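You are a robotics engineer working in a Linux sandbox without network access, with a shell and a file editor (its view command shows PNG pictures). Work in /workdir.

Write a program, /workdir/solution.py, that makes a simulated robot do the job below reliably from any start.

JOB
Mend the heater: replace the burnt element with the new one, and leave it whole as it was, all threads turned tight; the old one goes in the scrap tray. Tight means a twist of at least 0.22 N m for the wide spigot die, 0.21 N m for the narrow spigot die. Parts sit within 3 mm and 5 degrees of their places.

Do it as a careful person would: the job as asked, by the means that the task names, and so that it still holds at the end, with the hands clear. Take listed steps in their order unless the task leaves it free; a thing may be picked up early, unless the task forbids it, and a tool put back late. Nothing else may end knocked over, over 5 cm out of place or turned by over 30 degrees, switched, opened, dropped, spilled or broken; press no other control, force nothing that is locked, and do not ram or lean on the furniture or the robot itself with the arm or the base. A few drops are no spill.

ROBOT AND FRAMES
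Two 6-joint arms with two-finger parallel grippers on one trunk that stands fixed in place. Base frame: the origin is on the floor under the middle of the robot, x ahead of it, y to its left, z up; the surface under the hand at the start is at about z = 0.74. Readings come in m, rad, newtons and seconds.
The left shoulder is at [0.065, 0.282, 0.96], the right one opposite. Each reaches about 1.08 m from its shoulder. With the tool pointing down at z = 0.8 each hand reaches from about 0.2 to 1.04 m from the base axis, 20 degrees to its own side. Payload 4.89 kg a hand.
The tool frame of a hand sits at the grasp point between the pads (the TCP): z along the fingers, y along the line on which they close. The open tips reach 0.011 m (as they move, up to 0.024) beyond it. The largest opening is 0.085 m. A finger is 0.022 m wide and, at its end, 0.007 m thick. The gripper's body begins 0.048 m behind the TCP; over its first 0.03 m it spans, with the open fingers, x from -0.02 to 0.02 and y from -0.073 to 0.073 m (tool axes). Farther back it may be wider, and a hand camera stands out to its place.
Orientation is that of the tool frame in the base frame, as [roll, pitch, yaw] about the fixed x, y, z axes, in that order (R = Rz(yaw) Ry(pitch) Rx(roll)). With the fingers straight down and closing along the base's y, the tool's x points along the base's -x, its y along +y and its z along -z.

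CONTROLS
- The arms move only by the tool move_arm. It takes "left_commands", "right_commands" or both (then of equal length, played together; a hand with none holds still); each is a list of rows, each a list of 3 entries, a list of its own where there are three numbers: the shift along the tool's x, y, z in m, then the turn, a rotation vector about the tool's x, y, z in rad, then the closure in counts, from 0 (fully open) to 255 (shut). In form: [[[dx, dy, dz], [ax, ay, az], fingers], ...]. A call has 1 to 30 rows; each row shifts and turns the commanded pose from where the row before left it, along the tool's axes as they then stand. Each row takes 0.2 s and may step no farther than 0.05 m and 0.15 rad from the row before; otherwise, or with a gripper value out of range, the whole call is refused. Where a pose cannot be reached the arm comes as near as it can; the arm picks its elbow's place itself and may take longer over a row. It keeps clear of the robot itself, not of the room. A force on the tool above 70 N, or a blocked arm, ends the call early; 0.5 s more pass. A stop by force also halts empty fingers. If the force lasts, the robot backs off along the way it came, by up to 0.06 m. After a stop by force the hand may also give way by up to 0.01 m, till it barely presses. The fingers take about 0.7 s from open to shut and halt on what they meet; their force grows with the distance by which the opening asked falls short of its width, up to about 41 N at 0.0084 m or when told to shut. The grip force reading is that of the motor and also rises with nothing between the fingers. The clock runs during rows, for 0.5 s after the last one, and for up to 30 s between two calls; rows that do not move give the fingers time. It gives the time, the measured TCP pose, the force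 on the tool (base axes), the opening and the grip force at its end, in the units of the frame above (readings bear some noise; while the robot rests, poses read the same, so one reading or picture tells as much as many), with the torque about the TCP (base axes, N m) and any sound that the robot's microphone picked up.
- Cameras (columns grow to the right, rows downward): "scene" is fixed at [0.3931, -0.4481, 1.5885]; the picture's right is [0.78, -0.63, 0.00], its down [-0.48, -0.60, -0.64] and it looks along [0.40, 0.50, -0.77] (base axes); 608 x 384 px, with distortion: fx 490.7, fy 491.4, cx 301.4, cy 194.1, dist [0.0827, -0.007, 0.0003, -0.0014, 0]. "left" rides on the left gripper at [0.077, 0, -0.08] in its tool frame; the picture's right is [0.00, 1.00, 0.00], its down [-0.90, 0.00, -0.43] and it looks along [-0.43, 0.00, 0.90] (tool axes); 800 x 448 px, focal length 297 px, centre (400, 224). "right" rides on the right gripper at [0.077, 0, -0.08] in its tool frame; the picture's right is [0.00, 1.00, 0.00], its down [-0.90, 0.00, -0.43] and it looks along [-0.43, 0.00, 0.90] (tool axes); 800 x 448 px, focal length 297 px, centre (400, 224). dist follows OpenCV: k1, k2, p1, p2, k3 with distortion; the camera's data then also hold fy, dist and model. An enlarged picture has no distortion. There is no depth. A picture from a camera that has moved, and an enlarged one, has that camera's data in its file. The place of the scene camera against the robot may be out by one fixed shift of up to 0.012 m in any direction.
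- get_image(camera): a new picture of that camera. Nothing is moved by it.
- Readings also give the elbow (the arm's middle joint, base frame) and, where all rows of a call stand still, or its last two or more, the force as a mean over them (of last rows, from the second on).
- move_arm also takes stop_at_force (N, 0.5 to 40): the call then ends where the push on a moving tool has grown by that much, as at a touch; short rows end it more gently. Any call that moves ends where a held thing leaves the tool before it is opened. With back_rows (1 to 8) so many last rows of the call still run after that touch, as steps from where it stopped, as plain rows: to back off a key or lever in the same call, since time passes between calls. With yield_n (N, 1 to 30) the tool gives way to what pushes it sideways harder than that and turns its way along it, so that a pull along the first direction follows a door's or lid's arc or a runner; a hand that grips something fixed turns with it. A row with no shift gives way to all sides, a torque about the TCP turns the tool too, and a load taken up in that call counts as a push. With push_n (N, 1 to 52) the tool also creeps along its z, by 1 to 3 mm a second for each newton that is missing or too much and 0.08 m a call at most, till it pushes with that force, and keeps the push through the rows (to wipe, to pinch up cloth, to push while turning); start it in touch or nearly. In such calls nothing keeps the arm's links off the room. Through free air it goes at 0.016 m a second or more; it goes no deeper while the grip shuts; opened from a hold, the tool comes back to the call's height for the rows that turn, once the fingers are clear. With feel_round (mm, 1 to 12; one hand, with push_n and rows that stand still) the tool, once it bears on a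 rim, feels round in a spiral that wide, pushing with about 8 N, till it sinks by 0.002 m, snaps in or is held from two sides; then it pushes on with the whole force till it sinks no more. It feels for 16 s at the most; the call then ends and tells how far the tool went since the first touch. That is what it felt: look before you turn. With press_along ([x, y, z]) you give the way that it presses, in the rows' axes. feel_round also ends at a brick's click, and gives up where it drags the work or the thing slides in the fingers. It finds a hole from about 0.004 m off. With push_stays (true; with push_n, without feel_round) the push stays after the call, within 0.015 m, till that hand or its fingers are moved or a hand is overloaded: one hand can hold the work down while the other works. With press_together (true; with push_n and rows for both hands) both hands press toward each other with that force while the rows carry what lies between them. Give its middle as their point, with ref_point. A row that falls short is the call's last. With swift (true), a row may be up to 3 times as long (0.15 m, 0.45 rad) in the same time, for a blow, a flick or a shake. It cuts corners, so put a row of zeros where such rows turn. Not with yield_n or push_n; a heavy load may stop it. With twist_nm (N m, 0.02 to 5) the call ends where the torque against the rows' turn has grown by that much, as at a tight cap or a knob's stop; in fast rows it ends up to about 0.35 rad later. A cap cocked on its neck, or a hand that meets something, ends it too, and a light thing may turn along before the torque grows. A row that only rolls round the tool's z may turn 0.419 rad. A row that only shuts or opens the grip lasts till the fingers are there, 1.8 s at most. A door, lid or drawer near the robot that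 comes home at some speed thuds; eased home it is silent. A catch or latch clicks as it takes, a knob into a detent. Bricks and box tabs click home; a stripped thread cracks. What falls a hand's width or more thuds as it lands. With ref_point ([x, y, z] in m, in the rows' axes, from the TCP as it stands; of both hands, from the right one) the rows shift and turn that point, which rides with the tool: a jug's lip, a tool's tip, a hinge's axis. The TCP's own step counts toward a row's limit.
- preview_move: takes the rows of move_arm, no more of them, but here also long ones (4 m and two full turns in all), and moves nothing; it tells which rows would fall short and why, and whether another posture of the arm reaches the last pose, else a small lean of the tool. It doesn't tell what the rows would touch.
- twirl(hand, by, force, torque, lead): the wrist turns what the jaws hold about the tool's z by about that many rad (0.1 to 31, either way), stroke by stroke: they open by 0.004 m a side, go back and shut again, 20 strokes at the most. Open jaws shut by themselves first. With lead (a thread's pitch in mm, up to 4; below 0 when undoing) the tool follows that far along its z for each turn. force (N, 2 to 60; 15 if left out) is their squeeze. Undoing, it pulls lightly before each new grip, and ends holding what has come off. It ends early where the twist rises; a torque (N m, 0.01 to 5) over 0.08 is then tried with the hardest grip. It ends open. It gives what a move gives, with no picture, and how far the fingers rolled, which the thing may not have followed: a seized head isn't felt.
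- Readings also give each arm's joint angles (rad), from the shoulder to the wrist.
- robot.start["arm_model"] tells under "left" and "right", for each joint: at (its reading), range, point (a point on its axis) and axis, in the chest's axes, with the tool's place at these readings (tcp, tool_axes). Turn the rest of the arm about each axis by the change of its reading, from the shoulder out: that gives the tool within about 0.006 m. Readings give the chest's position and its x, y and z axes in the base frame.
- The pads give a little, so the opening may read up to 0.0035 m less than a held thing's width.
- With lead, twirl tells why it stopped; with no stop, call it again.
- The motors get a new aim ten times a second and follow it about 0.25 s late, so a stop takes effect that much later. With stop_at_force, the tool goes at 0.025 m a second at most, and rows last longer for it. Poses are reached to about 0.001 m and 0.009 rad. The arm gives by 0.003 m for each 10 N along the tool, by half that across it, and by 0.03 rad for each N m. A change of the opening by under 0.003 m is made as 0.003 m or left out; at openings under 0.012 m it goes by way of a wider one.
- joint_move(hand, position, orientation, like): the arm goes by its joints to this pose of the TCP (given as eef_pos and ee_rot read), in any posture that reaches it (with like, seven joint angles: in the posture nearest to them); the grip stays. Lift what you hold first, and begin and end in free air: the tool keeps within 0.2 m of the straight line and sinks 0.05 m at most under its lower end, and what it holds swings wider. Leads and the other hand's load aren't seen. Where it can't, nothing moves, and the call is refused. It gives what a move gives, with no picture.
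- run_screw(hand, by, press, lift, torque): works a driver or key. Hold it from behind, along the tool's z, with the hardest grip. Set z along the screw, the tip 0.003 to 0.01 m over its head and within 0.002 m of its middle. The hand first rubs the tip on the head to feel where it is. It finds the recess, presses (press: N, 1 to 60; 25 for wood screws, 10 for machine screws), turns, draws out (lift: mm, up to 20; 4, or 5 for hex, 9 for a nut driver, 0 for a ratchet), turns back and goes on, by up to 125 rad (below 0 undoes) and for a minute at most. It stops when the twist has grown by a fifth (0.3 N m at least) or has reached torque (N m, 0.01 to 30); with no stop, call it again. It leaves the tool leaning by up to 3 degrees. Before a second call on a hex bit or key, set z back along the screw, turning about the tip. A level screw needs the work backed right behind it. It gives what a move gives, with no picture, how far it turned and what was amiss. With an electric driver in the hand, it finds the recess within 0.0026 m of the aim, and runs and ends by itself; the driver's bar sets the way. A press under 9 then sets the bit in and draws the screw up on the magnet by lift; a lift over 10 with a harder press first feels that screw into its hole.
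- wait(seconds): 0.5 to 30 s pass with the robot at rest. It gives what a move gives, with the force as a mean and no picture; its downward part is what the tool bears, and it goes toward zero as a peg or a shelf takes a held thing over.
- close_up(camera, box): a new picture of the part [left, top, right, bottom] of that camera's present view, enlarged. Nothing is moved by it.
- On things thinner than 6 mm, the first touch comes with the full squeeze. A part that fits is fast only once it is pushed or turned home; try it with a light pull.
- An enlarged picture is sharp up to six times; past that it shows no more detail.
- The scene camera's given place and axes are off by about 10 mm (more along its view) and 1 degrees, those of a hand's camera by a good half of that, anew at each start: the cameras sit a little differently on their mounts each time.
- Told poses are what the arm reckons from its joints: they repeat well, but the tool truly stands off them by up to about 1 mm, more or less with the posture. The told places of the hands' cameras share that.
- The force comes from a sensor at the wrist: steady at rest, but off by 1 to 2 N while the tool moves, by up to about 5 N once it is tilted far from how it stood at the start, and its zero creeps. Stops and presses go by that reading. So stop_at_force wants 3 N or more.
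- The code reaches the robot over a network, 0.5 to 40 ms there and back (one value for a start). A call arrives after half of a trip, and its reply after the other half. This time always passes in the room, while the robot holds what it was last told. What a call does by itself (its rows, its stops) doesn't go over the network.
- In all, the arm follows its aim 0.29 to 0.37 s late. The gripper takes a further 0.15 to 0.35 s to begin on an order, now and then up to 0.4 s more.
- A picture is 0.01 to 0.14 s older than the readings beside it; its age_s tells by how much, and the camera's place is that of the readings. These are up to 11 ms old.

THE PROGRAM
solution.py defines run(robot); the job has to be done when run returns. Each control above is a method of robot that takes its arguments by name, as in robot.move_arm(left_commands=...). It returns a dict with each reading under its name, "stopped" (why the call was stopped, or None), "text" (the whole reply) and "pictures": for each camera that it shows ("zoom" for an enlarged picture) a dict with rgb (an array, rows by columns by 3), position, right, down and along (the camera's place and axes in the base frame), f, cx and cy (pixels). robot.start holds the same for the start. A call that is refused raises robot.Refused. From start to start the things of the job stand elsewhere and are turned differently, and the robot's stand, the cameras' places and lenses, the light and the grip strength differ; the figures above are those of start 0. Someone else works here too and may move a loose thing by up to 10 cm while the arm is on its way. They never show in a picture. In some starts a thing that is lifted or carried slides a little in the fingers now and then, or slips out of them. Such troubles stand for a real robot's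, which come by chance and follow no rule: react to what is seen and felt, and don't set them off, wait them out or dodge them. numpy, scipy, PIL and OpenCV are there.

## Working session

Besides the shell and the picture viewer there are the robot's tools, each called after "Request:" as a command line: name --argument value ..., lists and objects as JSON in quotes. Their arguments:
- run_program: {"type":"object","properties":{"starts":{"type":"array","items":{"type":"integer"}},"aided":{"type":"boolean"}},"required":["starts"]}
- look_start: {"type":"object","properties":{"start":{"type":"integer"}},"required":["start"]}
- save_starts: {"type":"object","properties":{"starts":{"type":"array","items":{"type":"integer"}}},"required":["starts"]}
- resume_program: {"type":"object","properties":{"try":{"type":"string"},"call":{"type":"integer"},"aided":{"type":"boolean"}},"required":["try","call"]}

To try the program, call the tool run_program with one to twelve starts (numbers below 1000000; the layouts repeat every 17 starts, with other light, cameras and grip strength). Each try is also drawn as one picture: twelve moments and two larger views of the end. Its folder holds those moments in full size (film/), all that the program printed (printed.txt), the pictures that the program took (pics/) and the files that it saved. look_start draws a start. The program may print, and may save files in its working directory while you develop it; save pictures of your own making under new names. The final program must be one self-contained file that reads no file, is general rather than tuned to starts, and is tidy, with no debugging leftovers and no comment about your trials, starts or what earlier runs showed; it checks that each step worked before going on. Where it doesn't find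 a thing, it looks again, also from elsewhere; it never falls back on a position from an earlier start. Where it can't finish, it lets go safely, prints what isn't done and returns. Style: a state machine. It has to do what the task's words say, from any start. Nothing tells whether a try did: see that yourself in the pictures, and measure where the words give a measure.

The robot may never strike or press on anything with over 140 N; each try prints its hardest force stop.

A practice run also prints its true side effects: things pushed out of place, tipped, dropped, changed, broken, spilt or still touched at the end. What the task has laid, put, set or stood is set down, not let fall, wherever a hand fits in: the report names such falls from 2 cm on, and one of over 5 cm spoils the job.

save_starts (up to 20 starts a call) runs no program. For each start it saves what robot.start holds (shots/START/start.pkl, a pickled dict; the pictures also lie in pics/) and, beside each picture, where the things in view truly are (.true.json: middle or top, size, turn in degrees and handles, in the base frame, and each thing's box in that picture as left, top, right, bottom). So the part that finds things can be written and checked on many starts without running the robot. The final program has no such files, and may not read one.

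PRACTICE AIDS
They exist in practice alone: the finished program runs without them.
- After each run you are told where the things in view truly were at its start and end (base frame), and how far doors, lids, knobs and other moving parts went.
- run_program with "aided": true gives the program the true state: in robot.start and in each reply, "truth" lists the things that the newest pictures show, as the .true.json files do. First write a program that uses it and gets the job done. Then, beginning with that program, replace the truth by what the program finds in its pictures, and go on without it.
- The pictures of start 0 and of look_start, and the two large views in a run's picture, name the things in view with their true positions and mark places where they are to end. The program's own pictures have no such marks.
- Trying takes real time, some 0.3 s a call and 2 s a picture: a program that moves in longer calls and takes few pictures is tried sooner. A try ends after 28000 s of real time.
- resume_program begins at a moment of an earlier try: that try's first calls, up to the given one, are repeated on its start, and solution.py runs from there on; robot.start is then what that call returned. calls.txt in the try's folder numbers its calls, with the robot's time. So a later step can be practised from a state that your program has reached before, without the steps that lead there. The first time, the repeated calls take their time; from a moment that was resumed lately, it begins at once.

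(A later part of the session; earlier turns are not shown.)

```bash
cd /workdir && wc -l dev/p*.py && cat dev/build.py
```

```text
  101 dev/p0_head.py
  125 dev/p1_shape.py
  142 dev/p2_parts.py
  242 dev/p3_vision.py
  237 dev/p4_arm.py
  514 dev/p5_bench.py
  742 dev/p6_job.py
 2103 total
"""build.py final | dev [resume_checkpoint] [extra.py]"""
import glob, sys, re
src = ''.join(open(f).read() for f in sorted(glob.glob('/workdir/dev/p[0-9]_*.py')))
if sys.argv[1] == 'final':
    src = ''.join(l for l in src.splitlines(True) if '#DEV' not in l)
else:
    ck = [a for a in sys.argv[2:] if a.endswith('.pkl')]
    src += '\nRESUME = %r\n' % ('/workdir/' + ck[0] if ck else None) + open('/workdir/dev/harness.py').read()
    for a in sys.argv[2:]:
        if a.endswith('.py'): src += '\n' + open(a).read()
compile(src, 'solution.py', 'exec')
open('/workdir/solution.py', 'w').write(src)
print(len(src.splitlines()), 'lines')
```

```bash
cd /workdir/dev && cat p0_head.py p1_shape.py p2_parts.py
```

```text
import collections
import contextlib
import copy
import enum
import functools
import itertools
import math

import cv2
import numpy as np
from scipy.optimize import least_squares
from scipy.spatial.transform import Rotation

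MM = 0.001
X, Y, Z = np.eye(3)
ORIGIN = np.eye(4)
DOWN = np.diag([-1.0, 1.0, -1.0])

# The gripper: closure counts, the openings they give, and the fingertips' reach beyond the tool point.
CLOSURES = (255, 200, 160, 140, 120, 100, 80, 40, 0)
GAPS = np.array([0, 18.5, 31.2, 38.5, 45.1, 52.4, 58.3, 72.4, 85.1]) * MM
TIP_REACHES = np.array([24.2, 24.1, 23.6, 22.8, 21.7, 20.4, 19.4, 15.5, 10.9]) * MM


class Trouble(Exception):
    """A step has not worked."""


# ---------------------------------------------------------------- poses

def rot(axis, angle):
    return cv2.Rodrigues(np.asarray(axis, float) * angle)[0]


def rotvec(R):
    return Rotation.from_matrix(R).as_rotvec()


def pose(position=(0, 0, 0), rotation=None):
    T = np.eye(4)
    T[:3, 3] = position
    if rotation is not None:
        T[:3, :3] = rotation
    return T


def flat_pose(x, y, z, yaw=0.0):
    return pose((x, y, z), rot((0, 0, 1), yaw))


def facing_down(yaw):
    return rot(Z, yaw) @ DOWN


def nudge(step):
    """The pose for a 6-vector of shift and rotation vector."""
    return pose(step[:3], rot(step[3:], 1))


def offset(A, B):
    """The 6-vector that takes pose A to pose B, in A's axes."""
    D = inverse(A) @ B
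    return np.r_[D[:3, 3], rotvec(D[:3, :3])]


def inverse(T):
    return pose(-T[:3, :3].T @ T[:3, 3], T[:3, :3].T)


def moved(T, shift):
    return pose(T[:3, 3] + shift, T[:3, :3])


def turned(T, rotation, centre):
    return pose(centre + rotation @ (T[:3, 3] - centre), rotation @ T[:3, :3])


def apply(T, points):
    return np.asarray(points, float) @ T[:3, :3].T + T[:3, 3]


def distance(A, B):
    return np.linalg.norm(A[:3, 3] - B[:3, 3])


def heading(T):
    return math.atan2(-T[0, 1], T[1, 1])


def swing(a, b):
    """The rotation vector that takes direction a to direction b the shortest way."""
    axis = np.cross(a, b)
    return unit(axis) * math.atan2(np.linalg.norm(axis), a @ b)


def wrap(angle):
    return (angle + math.pi) % (2 * math.pi) - math.pi


def unit(v):
    return v / np.maximum(np.linalg.norm(v, axis=-1, keepdims=True), 1e-12)


# ---------------------------------------------------------------- shapes

class Shape:
    """Edges, round rods and convex solids of a rigid thing. Built in mm, kept in m."""

    def __init__(self):
        self.points = np.zeros((0, 3))
        self.tangents = np.zeros((0, 3))
        self.radii = np.zeros(0)
        self.solids = []
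        self.corners = np.zeros((0, 3))
        self.labels = []  #DEV

    def _add(self, points, tangents, radius=0.0):
        self.points = np.vstack([self.points, points * MM])
        self.tangents = np.vstack([self.tangents, unit(tangents)])
        self.radii = np.r_[self.radii, np.full(len(points), radius * MM)]
        self.labels += [len(set(self.labels))] * len(points)  #DEV

    def line(self, a, b, radius=0.0, step=2.5):
        """A straight edge, or with a radius the two outlines of a rod."""
        a, b = np.array(a, float), np.array(b, float)
        n = max(1, round(np.linalg.norm(b - a) / step))
        points = a + np.outer((np.arange(n) + 0.5) / n, b - a)
        for r in {radius, -radius}:
            self._add(points, np.tile(b - a, (n, 1)), r)

    def rim(self, corners, z, closed=True, step=2.5):
        corners = [(x, y, z) for x, y in corners]
        for a, b in zip(corners, corners[1:] + corners[:closed]):
            self.line(a, b, step=step)

    def arc(self, x, y, z, r, start=0.0, sweep=2 * math.pi, radius=0.0, step=2.0):
        n = max(8, round(r * sweep / step))
        a = start + sweep * (np.arange(n) + 0.5) / n
        c, s, zero = np.cos(a), np.sin(a), np.zeros(n)
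        for side in {radius, -radius}:
            self._add(np.c_[x + r * c, y + r * s, zero + z], np.c_[-s, c, zero], side)

    def prism(self, corners, low, high):
        """A convex solid over an anticlockwise outline; it hides the edges behind it."""
        a = np.array(corners, float) * MM
        d = unit(np.roll(a, -1, 0) - a)
        normals = np.c_[d[:, 1], -d[:, 0], np.zeros(len(a))]
        sides = np.c_[normals, (normals[:, :2] * a).sum(1)]
        self.solids.append(np.vstack([sides, [0, 0, 1, high * MM], [0, 0, -1, -low * MM]]))
        for z in (low, high):
            self.corners = np.vstack([self.corners, np.c_[a, np.full(len(a), z * MM)]])
        return self

    def block(self, corners, low, high):
        """A prism with all its edges."""
        corners = [tuple(c) for c in corners]
        for z in (low, high):
            self.rim(corners, z, step=6)
        for x, y in corners:
            self.line((x, y, low), (x, y, high), step=6)
        self.prism(corners, low, high)

    def post(self, x, y, r, low, high):
        a = np.arange(16) * math.pi / 8
        self.prism(np.c_[x + r * np.cos(a), y + r * np.sin(a)], low, high)

    def join(self, other, T):
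        self.points = np.vstack([self.points, apply(T, other.points)])
        self.tangents = np.vstack([self.tangents, other.tangents @ T[:3, :3].T])
        self.radii = np.r_[self.radii, other.radii]
        self.solids += other.solids_at(T)
        self.corners = np.vstack([self.corners, apply(T, other.corners)])
        self.labels += [l + 100 * (1 + max(self.labels + [-100]) // 100) for l in other.labels]  #DEV
        return self

    def solids_at(self, T):
        return [move_solid(T, s) for s in self.solids]

    def resting(self, rotation):
        """The pose with this rotation that has the shape's lowest corner at z = 0."""
        return pose(-Z * (self.corners @ rotation[2]).min(), rotation)

    def seen_from(self, eye):
        """The edge points for an eye at this place in the shape's own frame."""
        sight = eye - self.points
        sight -= self.tangents * (sight * self.tangents).sum(1, keepdims=True)
        sine = np.abs(self.radii) / np.maximum(np.linalg.norm(sight, axis=1), 0.03)
        sight = unit(sight)
        across = np.cross(self.tangents, sight) * (self.radii * np.sqrt(1 - sine ** 2))[:, None]
        return self.points + across + sight * (np.abs(self.radii) * sine)[:, None]


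def move_solid(T, planes):
    normals = planes[:, :3] @ T[:3, :3].T
    return np.c_[normals, planes[:, 3] + normals @ T[:3, 3]]


def hidden(points, eye, solids, skin):
    """Which points have a solid, grown by skin, between them and the eye."""
    out = np.zeros(len(points), bool)
    for planes in solids:
        outside = points @ planes[:, :3].T - planes[:, 3] - skin
        rate = (eye - points) @ planes[:, :3].T
        t = -outside / np.where(np.abs(rate) < 1e-9, 1e-9, rate)
        enter = np.where(rate < 0, t, 0.0).max(1).clip(0)
        leave = np.where(rate >= 0, t, 1.0).min(1).clip(None, 1)
        out |= enter < leave
    return out


def clearance(points, solids):
    """About how far the nearest of the points stays outside the solids."""
    if not solids:
        return 1.0
    planes = np.vstack(solids)
    firsts = np.cumsum([0] + [len(s) for s in solids[:-1]])
    return np.maximum.reduceat(planes[:, :3] @ points.T - planes[:, 3:], firsts).min()


def box(x0, x1, y0, y1):
    return [(x0, y0), (x1, y0), (x1, y1), (x0, y1)]


def mirrored(half):
    """The anticlockwise outline whose left half, from tail to nose, is given."""
    return [(x, -y) for x, y in half] + half[::-1]


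# The heater's frame: x towards its nose, z up, the origin under the wide die's stud.

STUD_PITCH = 66
PLATE_SIDE = [(-51.6, 26), (78, 21.3), (92, 15.6), (97.6, 8.8)]


def die_shape(r):
    s = Shape()
    s.arc(0, 0, 30, r - 2)
    s.arc(0, 0, 27.7, r)
    s.arc(0, 0, 10.2, r + 1.35)
    s.arc(0, 0, 0.4, r + 1.35)
    s.arc(0, 0, 0, 4.3, step=1)
    s.line((0, 0, 13), (0, 0, 27), radius=r)
    s.line((0, 0, 0), (0, 0, 10), radius=r + 1.35)
    s.post(0, 0, r, 0, 27.7)
    s.post(0, 0, r + 1.35, 0, 10.2)
    s.post(0, 0, r - 2, 27.7, 30)
    return s


def plate_shape():
    s = Shape()
    outline = mirrored(PLATE_SIDE)
    s.rim(outline, 9.9)
    s.rim(outline, 0.3)
    for x in (0, STUD_PITCH):
        s.arc(x, 0, 10, 4.5, step=0.8)
    s.prism(outline, 0, 10)
    return s


def shield_shape():
    s = Shape()
    length, width, height = 25.85, 27.8, 22.5
    s.rim(box(-length, length, -width, width), height)
    for y in (-width, width):
        s.line((-length, y, 0), (length, y, 0))
    for x in (-length, length):
        s.line((x, -26, 21), (x, 26, 21))
        for y in (-width, width):
            s.line((x, y, 0), (x, y, 22))
    for x, y, z in itertools.product((-19, 0, 19), range(-20, 21, 10), (21, height)):
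        s.arc(x, y, z, 1.9)
    s.prism(box(-length, length, -width, width), 21, height)
    s.prism(box(-length, length, -width, -26.6), 0, 22)
    s.prism(box(-length, length, 26.6, width), 0, 22)
    return s


def element_shape():
    s = Shape()
    block, bend = box(-7.9, 7.9, -19.8, 19.8), 140
    s.rim(block, 21.8, step=1.3)
    s.rim(block, 0.2)
    for x, y in block:
        s.line((x, y, 1), (x, y, 21))
    for y in (-13, 13):
        s.line((8, y, 4), (bend, y, 4), radius=4, step=7)
        s.prism(box(8, bend + 10, y - 2.8, y + 2.8), 1.2, 6.8)
    s.arc(bend, 0, 4, 13, -math.pi / 2, math.pi, radius=4, step=3)
    s.prism(block, 0, 22)
    s.prism(box(bend + 10.2, bend + 15.8, -8, 8), 1.2, 6.8)
    return s


def stud_shape():
    s = Shape()
    s.arc(0, 0, 34, 3, step=0.8)
    s.line((0, 0, 15), (0, 0, 32), radius=4, step=1.5)
    s.post(0, 0, 3.7, 14, 33)
    return s


def grooved_shape():
    s = Shape()
    outline = mirrored([(-56.3, 26)] + PLATE_SIDE[1:])
    s.rim(outline, 13.8, closed=False)
    s.rim(outline, 0.2, closed=False)
    tail = [(-56.3, 26), (-96, 26), (-96, -26), (-56.3, -26)]
    s.rim(tail, 5.8, closed=False)
    s.rim(tail, 0.2, closed=False)
    for r, x in ((8.1, -51.8), (17.4, -56.3)):
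        s.arc(71.4, 0, 14, r, -math.pi / 2, math.pi)
        for y in (-r, r):
            s.line((x, y, 14), (71.4, y, 14), step=4)
    s.line((-51.8, -8.1, 14), (-51.8, 8.1, 14), step=1.5)
    for y in (-1, 1):
        s.line((-56.3, 17.4 * y, 14), (-56.3, 26 * y, 14), step=1.5)
    for x in (0, STUD_PITCH):
        s.join(stud_shape(), pose((x * MM, 0, 0)))
    s.prism(outline, 0, 14)
    s.prism(box(-96, -56.3, -26, 26), 0, 6)
    return s


def tray_shape():
    s = Shape()
    length, width = 104.5, 44.5
    for side in (-1, 1):
        for z in (0.5, 24.5):
            s.line((-92, side * width, z), (92, side * width, z), step=6)
            s.line((side * length, -33, z), (side * length, 33, z), step=3)
        s.prism(box(-length, length, *sorted((side * width, side * 41))), 0, 25)
        s.prism(box(*sorted((side * length, side * 101)), -width, width), 0, 25)
    return s


def leaflet_shape():
    """A card that leans back on a stand. The origin is the middle of its foot; x points back."""
    s = Shape()
    s.line((0, -211, 0), (0, 211, 0), step=12)
    for y in (-211, 211):
        s.line((0, y, 0), (140, y, 250), step=12)
    s.join(Shape().prism([(0, 0), (193, 0), (148, 265)], -211, 211), pose(rotation=rot(X, math.pi / 2)))
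    return s


@functools.lru_cache(maxsize=None)
def hand_shape(gap):
    """The gripper, its camera and the wrist in the tool frame, at an opening in whole mm."""
    s, side = Shape(), Shape()
    y, tip = gap / 2, tip_reach(gap * MM) / MM
    for half_width, outline in (
            (11, [(y, tip), (y, tip - 38), (y + 7.5, tip - 38), (y + 7.5, tip)]),
            (14, [(y + 3, tip - 24), (y + 3, tip - 58), (y + 31, tip - 58), (y + 31, tip - 46), (y + 10, tip - 24)]),
            (20, [(y + 18, tip - 45), (8, -80), (8, -100), (68, -100), (68, -84), (y + 31, tip - 48)])):
        for corners in (outline, [(-a, b) for a, b in outline[::-1]]):
            side.block(corners, -half_width, half_width)
    s.join(side, pose(rotation=np.array([Y, Z, X]).T))
    s.block(box(-20, 20, -42, 42), -80, -48)
    s.block(box(52, 116, -26, 26), -140, -68)
    ring = np.arange(12) * math.pi / 6
    s.block(np.c_[np.cos(ring), np.sin(ring)] * 50, -260, -80)
    return s


def tip_reach(gap):
    """How far the fingertips stand beyond the tool point."""
    return np.interp(gap, GAPS, TIP_REACHES)
```

```bash
cd /workdir/dev && cat p3_vision.py p4_arm.py
```

```text
# ---------------------------------------------------------------- pictures and fitting

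def camera_pose(picture):
    axes = np.stack([picture["right"], picture["down"], picture["along"]], 1)
    return pose(picture["position"], Rotation.from_matrix(axes).as_matrix())


class View:
    """One picture of a hand's camera, with the solids that may stand in its way."""

    def __init__(self, picture, mount_error, hand=()):
        self.rgb = picture["rgb"]
        self.picture = picture  #DEV
        self.told = camera_pose(picture)
        self.camera = self.told @ mount_error
        self.focal = picture["f"]
        self.centre = np.array([picture["cx"], picture["cy"]]) - 0.5
        self.hand, self.blinds = list(hand), list(hand)
        self.outlines_only, self.tolerance = False, 0.4 * MM
        self.smooth = cv2.GaussianBlur(np.sqrt(self.rgb.astype(np.float32) + 8) * 16, (0, 0), 0.8)

    def reduced_to(self, colour_test):
        """The same view with no edges but the outlines of one colour."""
        view = copy.copy(self)
        view.outlines_only, view.tolerance = True, 1.2 * MM
        mask = colour_test(*np.moveaxis(cv2.GaussianBlur(self.rgb.astype(np.float32), (0, 0), 0.7), 2, 0))
        view.smooth = cv2.GaussianBlur(np.dstack([mask * np.float32(80)] * 3), (0, 0), 1.0)
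        return view

    @property
    def eye(self):
        return self.camera[:3, 3]

    def project(self, points, camera=None):
        local = apply(inverse(self.camera if camera is None else camera), points)
        return local[..., :2] / np.maximum(local[..., 2:], 1e-3) * self.focal + self.centre

    def inside(self, pixels, margin=3):
        h, w = self.rgb.shape[:2]
        return ((pixels > margin) & (pixels < (w - 1 - margin, h - 1 - margin))).all(-1)

    def sample(self, pixels, image=None):
        pixels = np.clip(pixels, -9, 9000).astype(np.float32)
        return cv2.remap(self.smooth if image is None else image, pixels[..., 0], pixels[..., 1],
                         cv2.INTER_LINEAR, borderMode=cv2.BORDER_REPLICATE)

    def colour(self, points):
        """The median colour at those of the points that are in sight, or None."""
        pixels = self.project(points)
        seen = self.inside(pixels) & ~hidden(points, self.eye, self.blinds, 0)
        return np.median(self.sample(pixels[None, seen], self.rgb)[0], 0) if seen.any() else None


class Edges:
    """The edge points of a shape that a view shows, and the picture's edges beside them."""

    def __init__(self, view, shape, T, reach):
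        eye = apply(inverse(T), view.eye)
        local = shape.seen_from(eye)
        world = apply(T, local)
        pixels = view.project(world)
        keep = ~hidden(local, eye, shape.solids, -0.4 * MM)
        if view.outlines_only:
            keep &= ~hidden(2 * local - eye, eye, shape.solids, -0.4 * MM)
        self.facing = int(keep.sum())
        keep &= view.inside(pixels)
        keep[keep] = ~hidden(world[keep], view.eye, view.blinds, 1.5 * MM)
        self.view, self.local, self.pixels = view, local[keep], pixels[keep]
        self.count = int(keep.sum())
        self.keep = keep  #DEV
        if self.count == 0:
            return
        world = world[keep]
        along = unit(view.project(world + shape.tangents[keep] @ T[:3, :3].T * 1e-4) - self.pixels)
        self.normals = np.c_[along[:, 1], -along[:, 0]]
        self.scale = view.focal / apply(inverse(view.camera), world)[:, 2]
        self._search(along, reach)

    def _search(self, along, reach):
        span = math.ceil(reach * np.median(self.scale)) + 2
        steps = np.arange(-span - 1, span + 1.25, 0.5)
        line = self.pixels[:, None] + steps[None, :, None] * self.normals[:, None]
        before, middle, after = (self.view.sample(line + k * along[:, None]) for k in (-1.2, 0, 1.2))
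        profile = (before + middle + after) / 3
        slope = np.linalg.norm(profile[:, 2:] - profile[:, :-2], axis=2)
        slant = np.linalg.norm(after - before, axis=2)[:, 1:-1] / 2.4
        left, peak, right = slope[:, :-2], slope[:, 1:-1], slope[:, 2:]
        is_peak = (peak >= left) & (peak > right) & (peak > 2.0) & (slant[:, 1:-1] < 0.5 * peak + 1.0)
        where = steps[2:-2] + 0.25 * (right - left) / np.maximum(2 * peak - left - right, 1e-6) * is_peak
        strength = is_peak * peak ** 2 / (peak ** 2 + 6.0 ** 2)
        near = np.exp(-2.0 * (where / (reach * self.scale[:, None] + 1.5)) ** 2)
        best = (strength * near * peak ** 0.25).argmax(1)
        rows = np.arange(self.count)
        self.found = where[rows, best]
        self.strength = strength[rows, best]

    def support(self):
        """The share of the edges that the picture bears out, in the direction where it is least."""
        hits = self.strength * (np.abs(self.found) < 0.7 + self.view.tolerance * self.scale)
        expected = self.normals.T @ self.normals + 0.5 * np.eye(2)
        return np.linalg.eigvals(np.linalg.solve(expected, self.normals.T * hits @ self.normals)).real.min()

    def misses(self, T, camera):
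        """How far the found edges lie from the shape's, in pixels."""
        shift = self.view.project(apply(T, self.local), camera) - self.pixels
        return self.found - (shift * self.normals).sum(1)


class Fit:
    """Fits a shape's pose to the edges in some views, and on request the camera's mount too.

    The spread says how far the pose may be from the guess, as six standard deviations in the axes
    of the pivot, which is a frame on the shape. The share says how much of the shape is in sight,
    the quality how much of that the pictures bear out.
    """

    def __init__(self, shape, guess, views, spread, reach, pivot=ORIGIN, mount_spread=(), start=None):
        self.shape, self.guess, self.views, self.pivot = shape, guess, views, pivot
        self.spread = np.r_[spread, mount_spread]
        self.x = np.zeros(len(self.spread)) if start is None else start
        self.mount_guess = inverse(views[0].told) @ views[0].camera
        finest = 1.5 * views[0].tolerance
        while reach > finest:
            self._improve(reach)
            reach *= 0.7
        for _ in range(2):
            self._improve(finest)
        self.pose = self._pose(self.x)
        edges = self._edges(finest)
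        self.quality = sum(e.support() for e in edges) / len(views)
        self.share = sum(e.count / e.facing for e in edges) / len(views)

    def _pose(self, x):
        return self.guess @ self.pivot @ nudge(x[:6]) @ inverse(self.pivot)

    def _mount(self, x):
        return self.mount_guess @ nudge(x[6:]) if len(x) > 6 else self.mount_guess

    def _edges(self, reach):
        self.mount_error = self._mount(self.x)
        for view in self.views:
            view.camera = view.told @ self.mount_error
        edges = (Edges(view, self.shape, self._pose(self.x), reach) for view in self.views)
        return [e for e in edges if e.count]

    def _improve(self, reach):
        edges = self._edges(reach)
        if not edges:
            return

        def misses(x):
            T, mount = self._pose(x), self._mount(x)
            return np.concatenate([e.misses(T, e.view.told @ mount) for e in edges])

        scale = np.concatenate([e.scale for e in edges])
        strength = np.concatenate([e.strength for e in edges])
        r = misses(self.x)
        J = np.stack([(r - misses(self.x + 1e-6 * d)) / 1e-6 for d in np.eye(len(self.x))], 1)
        noise, width = 1.0 + 0.5 * MM * scale, 0.4 + 0.35 * reach * scale
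        prior, step = self.spread ** -2.0, np.zeros(len(self.x))
        for _ in range(5):
            weight = strength / noise ** 2 / (1 + ((r - J @ step) / width) ** 2) ** 2
            step = np.linalg.solve(J.T @ (J * weight[:, None]) + np.diag(prior),
                                   J.T @ (weight * r) - prior * self.x)
        self.x = self.x + step


def thorough_fit(shape, guess, views, spread, reach, pivot):
    """The best of several fits from slightly different starts, since glints can mislead one."""
    fits = [Fit(shape, guess, views, spread, reach, pivot)]
    if 0.2 < fits[0].quality < 0.85:
        kicks = np.minimum(spread, [(0, 1.5 * MM, 0, 0, 0, 0), (0, 3 * MM, 0, 0, 0, 0), (0, 0, 0, 0, 0, 0.025)])
        starts = [np.zeros(6)] + [fits[0].x + side * kick for kick in np.unique(kicks, axis=0) for side in (-1, 1)]
        fits += [Fit(shape, guess, views, spread, 2 * MM, pivot, start=start) for start in starts]
    return max(fits, key=lambda fit: fit.quality + 0.02 * (fit is fits[0]))


def edge_maps(view, xs, ys, z):
    """How strongly the level plane at z shows an edge near each grid point, for 8 directions."""
    cell = xs[1] - xs[0]
    grid = np.stack([*np.meshgrid(xs, ys), np.full((len(ys), len(xs)), z)], -1)
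    pixels = view.project(grid)
    blur = 0.3 * cell * view.focal / np.linalg.norm(view.eye - grid.mean((0, 1)))
    flat = view.sample(pixels, cv2.GaussianBlur(view.smooth, (0, 0), max(blur, 0.3)))
    gx, gy = (cv2.Sobel(flat, cv2.CV_32F, *d) / 4 for d in ((1, 0), (0, 1)))
    slopes = [np.linalg.norm(gy * math.cos(a) - gx * math.sin(a), axis=2) for a in np.arange(8) * math.pi / 8]
    maps = []
    for k in range(8):
        clear = np.maximum(slopes[k] - 1.2 * slopes[(k + 4) % 8], 0) ** 2
        near = cv2.dilate(clear / (clear + 12.0 ** 2), np.ones((3, 3)))
        maps.append(np.where(view.inside(pixels), near - 0.6 * cv2.blur(near, (13, 13)), 0.1).astype(np.float32))
    return np.array(maps)


def top_edges(shape, count):
    """Some of the edge points that show from anywhere above, with their directions."""
    middle = shape.points.mean(0)
    keep = np.abs(shape.tangents[:, 2]) < 0.9
    for side in (X, Y, -X, -Y):
        eye = middle + Z + 0.3 * side
        keep &= ~hidden(shape.seen_from(eye), eye, shape.solids, -0.4 * MM)
    chosen = np.random.default_rng(0).permutation(np.flatnonzero(keep))[:count]
    return shape.seen_from(middle + Z)[chosen], shape.tangents[chosen]


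def search(views, shape, centre, radius, yaws, lies):
    """The likeliest poses of a shape within a radius of the centre, the best first.

    Each is one of the lies, put at the centre's level and turned by a yaw in the given range.
    """
    cell, middle = 2 * MM, shape.points.mean(0)
    pad = math.ceil((np.linalg.norm(shape.points - middle, axis=1) + np.abs(shape.radii)).max() / cell) + 1
    n = math.ceil(radius / cell)
    xs, ys = (c + np.arange(-n - pad, n + pad + 1) * cell for c in centre[:2])
    eye = np.mean([view.eye for view in views], 0)

    @functools.lru_cache(maxsize=None)
    def maps(level):
        return np.mean([edge_maps(view, xs, ys, centre[2] + level * cell) for view in views], 0)

    found = []
    for lie in lies:
        lie = moved(lie, -apply(lie, middle) * (1, 1, 0))
        points, tangents = top_edges(Shape().join(shape, lie), 90)
        planes = [maps(round(z / cell)) for z in points[:, 2]]
        size = np.linalg.norm(points[:, :2], axis=1).max()
        best, best_yaw = np.full((2, 2 * n + 1, 2 * n + 1), -1e9, np.float32)
        for yaw in np.linspace(*yaws, 1 + math.ceil((yaws[1] - yaws[0]) * size / (2.5 * cell))):
            spots, ways = points @ rot(Z, yaw).T, tangents @ rot(Z, yaw).T
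            sight = spots + centre - eye
            ways = ways - sight * ways[:, 2:] / sight[:, 2:]
            ways = np.round(np.arctan2(ways[:, 1], ways[:, 0]) * 8 / math.pi).astype(int) % 8
            spots = np.round(spots / cell).astype(int) + pad
            score = sum(plane[w, j:j + 2 * n + 1, i:i + 2 * n + 1]
                        for plane, w, (i, j, _) in zip(planes, ways.tolist(), spots.tolist())) / len(points)
            best_yaw[score > best] = yaw
            best = np.maximum(best, score)
        for j, i in np.argwhere((best == cv2.dilate(best, np.ones((5, 5)))) & (best > 0.2)):
            found.append((best[j, i], (xs[i + pad], ys[j + pad], centre[2], float(best_yaw[j, i])), lie))
    return (flat_pose(*place) @ lie for _, place, lie in sorted(found, key=lambda peak: -peak[0]))


# ---------------------------------------------------------------- an arm

def lean_and_yaw(T):
    """Splits a tool's orientation into its lean from straight down and its yaw before leaning."""
    lean = swing(-Z, T[:3, 2])
    return lean, heading(rot(lean, -1) @ T[:3, :3] @ DOWN)


def even_steps(count):
    """Fractions of a way, with a soft start and end, no step of which exceeds 1 / count."""
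    speeds = np.ones(max(1, math.ceil(count))) if count <= 1 else np.r_[0.5, np.ones(math.ceil(count - 1)), 0.5]
    return np.cumsum(speeds) / speeds.sum()


class Arm:
    def __init__(self, robot, side):
        self.robot, self.side = robot, side
        start, model = robot.start, robot.start["arm_model"][side]
        chest = pose(start["chest position"], np.array(start["chest axes"]).T)
        self.home = np.array(model["at"])
        self.limits = np.array(model["range"])
        self.pivots = apply(chest, model["point"])
        self.axes = np.array(model["axis"]) @ chest[:3, :3].T
        self.home_tool = chest @ pose(model["tcp"], np.array(model["tool_axes"]).T)
        self.wrist_sense = np.sign(self.axes[-1] @ self.home_tool[:3, 2])
        self.rest = pose((0.52, math.copysign(0.36, self.pivots[0, 1]), 1.03), DOWN)
        self.has_heard_snap = False
        self.read(start)
        self.closure = 0
        self.first_picture = start["pictures"][side]
        self.mount = inverse(self.tool) @ camera_pose(self.first_picture)
        self.mount_error = ORIGIN
        self.heater_level = None
        self.held = None
        self.grip = None

    def read(self, reply):
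        def get(name):
            return np.array(reply[f"{self.side}_{name}"], float)

        self.tool = pose(get("eef_pos"), Rotation.from_euler("xyz", get("ee_rot")).as_matrix())
        self.force, self.torque = get("contact_force"), get("ft_torque")
        self.gap, self.wrist = float(get("finger_gap")), get("joint angles")[-1]
        self.has_heard_snap |= "snap" in reply["text"].partition("heard:")[2].partition("\n")[0]
        self.text = reply["text"]  #DEV

    @property
    def position(self):
        return self.tool[:3, 3]

    @property
    def is_shut(self):
        return self.gap < 6 * MM

    @property
    def has_lost_part(self):
        return self.held is not None and self.is_shut

    # -- reach

    def chain(self, joints):
        """The tool's pose at these joint angles, with a point on each joint's axis and the axes."""
        T, pivots, axes = ORIGIN, [], []
        for pivot, axis, angle in zip(self.pivots, self.axes, joints - self.home):
            pivots.append(apply(T, pivot))
            axes.append(T[:3, :3] @ axis)
            T = T @ turned(ORIGIN, rot(axis, angle), pivot)
        return T @ self.home_tool, np.array(pivots), np.array(axes)

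    def joints_for(self, goal):
        """The joint angles for a tool pose, or None where it is out of comfortable reach."""
        joints = self.home.copy()
        for _ in range(40):
            T, pivots, axes = self.chain(joints)
            miss = np.r_[goal[:3, 3] - T[:3, 3], rotvec(goal[:3, :3] @ T[:3, :3].T)]
            if np.linalg.norm(miss) < 1e-4:
                joints[-1] = wrap(joints[-1])
                spare = np.minimum(joints - self.limits[:, 0], self.limits[:, 1] - joints)
                return joints if (spare[self.axes.any(1)] > 0.11).all() else None
            J = np.c_[np.cross(axes, T[:3, 3] - pivots), axes].T
            step = J.T @ np.linalg.solve(J @ J.T + 1e-5 * np.eye(6), miss)
            joints += step / max(1.0, np.abs(step[:-1]).max() / 0.4)
        return None

    def reaches(self, goal, solids=()):
        """Whether the tool can have this pose while elbow and wrist keep off the solids."""
        joints = self.joints_for(goal)
        return joints is not None and clearance(self.chain(joints)[1][-4:-1], solids) > 0.085

    def way_to(self, start, goal, wrist, wrist_then):
        """The poses between two poses as a function of the fraction, and the angle turned."""
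        (lean, yaw), (lean_then, yaw_then) = lean_and_yaw(start), lean_and_yaw(goal)
        by_wrist = -self.wrist_sense * (wrist_then - wrist)
        turn = by_wrist + wrap(yaw_then - yaw - by_wrist)

        def between(s):
            R = rot(lean + s * (lean_then - lean), 1) @ facing_down(yaw + s * turn)
            return pose(start[:3, 3] + s * (goal[:3, 3] - start[:3, 3]), R)

        return between, abs(turn) + np.linalg.norm(lean_then - lean)

    def path_through(self, stops):
        """Poses a row apart from the tool's pose through the stops, or None if one is out of reach."""
        step, turn_step = (0.025, 0.12) if self.held else (0.045, 0.145)
        path, wrist = [self.tool], self.wrist
        for stop in stops:
            joints = self.joints_for(stop)
            if joints is None:
                return None
            between, angle = self.way_to(path[-1], stop, wrist, joints[-1])
            count = max(distance(path[-1], stop) / step, angle / turn_step)
            if count > 0.01:
                path += [between(s) for s in even_steps(count)]
            wrist = joints[-1]
        return path

    def body(self, gap=None):
        return hand_shape(round((self.gap if gap is None else gap) / MM))

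    def outline(self):
        """Points of the hand and of what it holds, in the tool frame."""
        points = self.body().points[::2]
        if self.held:
            points = np.vstack([points, apply(self.grip, self.held.outline)])
        return points

    # -- moves

    def send(self, steps, **options):
        """Plays rows, given as 6-vectors. Returns whether the robot ended them early."""
        rows = [[[float(v) for v in s[:3]], [float(v) for v in s[3:]], self.closure] for s in steps]
        for first in range(0, len(rows), 30):
            reply = self.robot.move_arm(**{f"{self.side}_commands": rows[first:first + 30]}, **options)
            self.read(reply)
            if self.has_lost_part:
                raise Trouble(f"the {self.held.name} has slipped out of the fingers")
            if reply["stopped"]:
                return True
        return False

    def wait(self):
        self.read(self.robot.wait(seconds=1))

    def follow(self, path):
        if self.send([offset(a, b) for a, b in zip(path, path[1:])] + [np.zeros(6)]):
            raise Trouble(f"the {self.side} hand was stopped on its way")
        if distance(self.tool, path[-1]) > 0.012:
            raise Trouble(f"the {self.side} hand has not arrived")

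    def line_to(self, goal, step):
        """Rows for a short straight way."""
        miss = offset(self.tool, goal)
        count = max(np.linalg.norm(miss[:3]) / step, np.linalg.norm(miss[3:]) / (4 * step))
        path = [self.tool] + [self.tool @ nudge(miss * s) for s in even_steps(count)]
        return [offset(a, b) for a, b in zip(path, path[1:])]

    def settle(self, goal):
        """Brings the tool exactly to a pose close by."""
        for _ in range(3):
            miss = offset(self.tool, goal)
            if np.linalg.norm(miss[:3]) < 0.25 * MM and np.linalg.norm(miss[3:]) < 0.003:
                return
            self.send(self.line_to(goal, 0.012))

    def shift(self, vector, step=0.012, **options):
        count = max(1, math.ceil(np.linalg.norm(vector) / step))
        return self.send([np.r_[self.tool[:3, :3].T @ vector / count, 0, 0, 0]] * count, **options)

    def approach(self, point, slowly):
        """Moves the tool to a point, the last stretch slowly. Returns whether it met something."""
        way = (point - self.position) @ self.tool[:3, :3]
        length = np.linalg.norm(way)
        slowly = min(slowly, length)
        steps = []
        for stretch, step in ((length - slowly, 4.5 * MM), (slowly, 1.2 * MM)):
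            count = math.ceil(stretch / step)
            steps += [np.r_[unit(way) * stretch / count, 0, 0, 0] for _ in range(count)]
        return self.send(steps, stop_at_force=4)

    def lower(self, height, slowly):
        return self.approach(np.array([*self.position[:2], height]), slowly)

    def bear_down(self, force, zero):
        """Presses down step by step, till the force is reached or something snaps home."""
        for _ in range(14):
            missing = force - (self.force[2] - zero)
            if missing < 1.5 or self.has_heard_snap:
                break
            self.shift(-Z * min(missing * 0.45 * MM, 4 * MM), step=2 * MM)

    def feel_round(self):
        """Lets a part that bears on a rim feel round for its hole and sink in."""
        down = [float(v) for v in -self.tool[2, :3]]
        self.send([np.zeros(6)] * 3, push_n=8, feel_round=3, press_along=down)

    def room_to_roll(self, direction):
        """How far the wrist can still roll about the tool's z in this direction."""
        return self.limits[-1, 1] - 0.1 - direction * self.wrist_sense * self.wrist

    def roll(self, angle, pitch=0.0, step=0.41, **options):
        count = max(1, math.ceil(abs(angle) / step))
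        return self.send([np.array([0, 0, pitch / (2 * math.pi), 0, 0, 1]) * angle / count] * count, **options)

    def set_gap(self, gap):
        closure = round(float(np.interp(gap, GAPS, CLOSURES)))
        if closure != self.closure:
            self.closure = closure
            self.send([np.zeros(6)])

    def let_go(self, gap):
        self.held = None
        self.set_gap(gap)

    # -- pictures

    def picture(self, points=None):
        """A view of the hand's camera; with points, enlarged to show just them."""
        if points is None:
            picture = self.robot.get_image(camera=self.side)["pictures"][self.side]
        else:
            picture = self.robot.close_up(camera=self.side, box=self.frame_for(points))["pictures"]["zoom"]
        return self.view_of(picture)

    def view_of(self, picture):
        return View(picture, self.mount_error, self.body().solids_at(self.tool)[:6])

    def frame_for(self, points):
        plain = self.first_picture
        size = np.array(plain["rgb"].shape[1::-1], float)
        local = apply(inverse(self.tool @ self.mount @ self.mount_error), points)
        pixels = local[:, :2] / np.maximum(local[:, 2:], 0.02) * plain["f"] + (plain["cx"], plain["cy"])
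        low, high = np.clip(pixels.min(0), 0, size), np.clip(pixels.max(0), 0, size)
        frame = size * np.clip(((high - low + 36) / size).max(), 0.25, 1.0)
        corner = np.clip((low + high - frame) / 2, 0, size - frame)
        return [round(v) for v in (*corner, *(corner + frame))]
```

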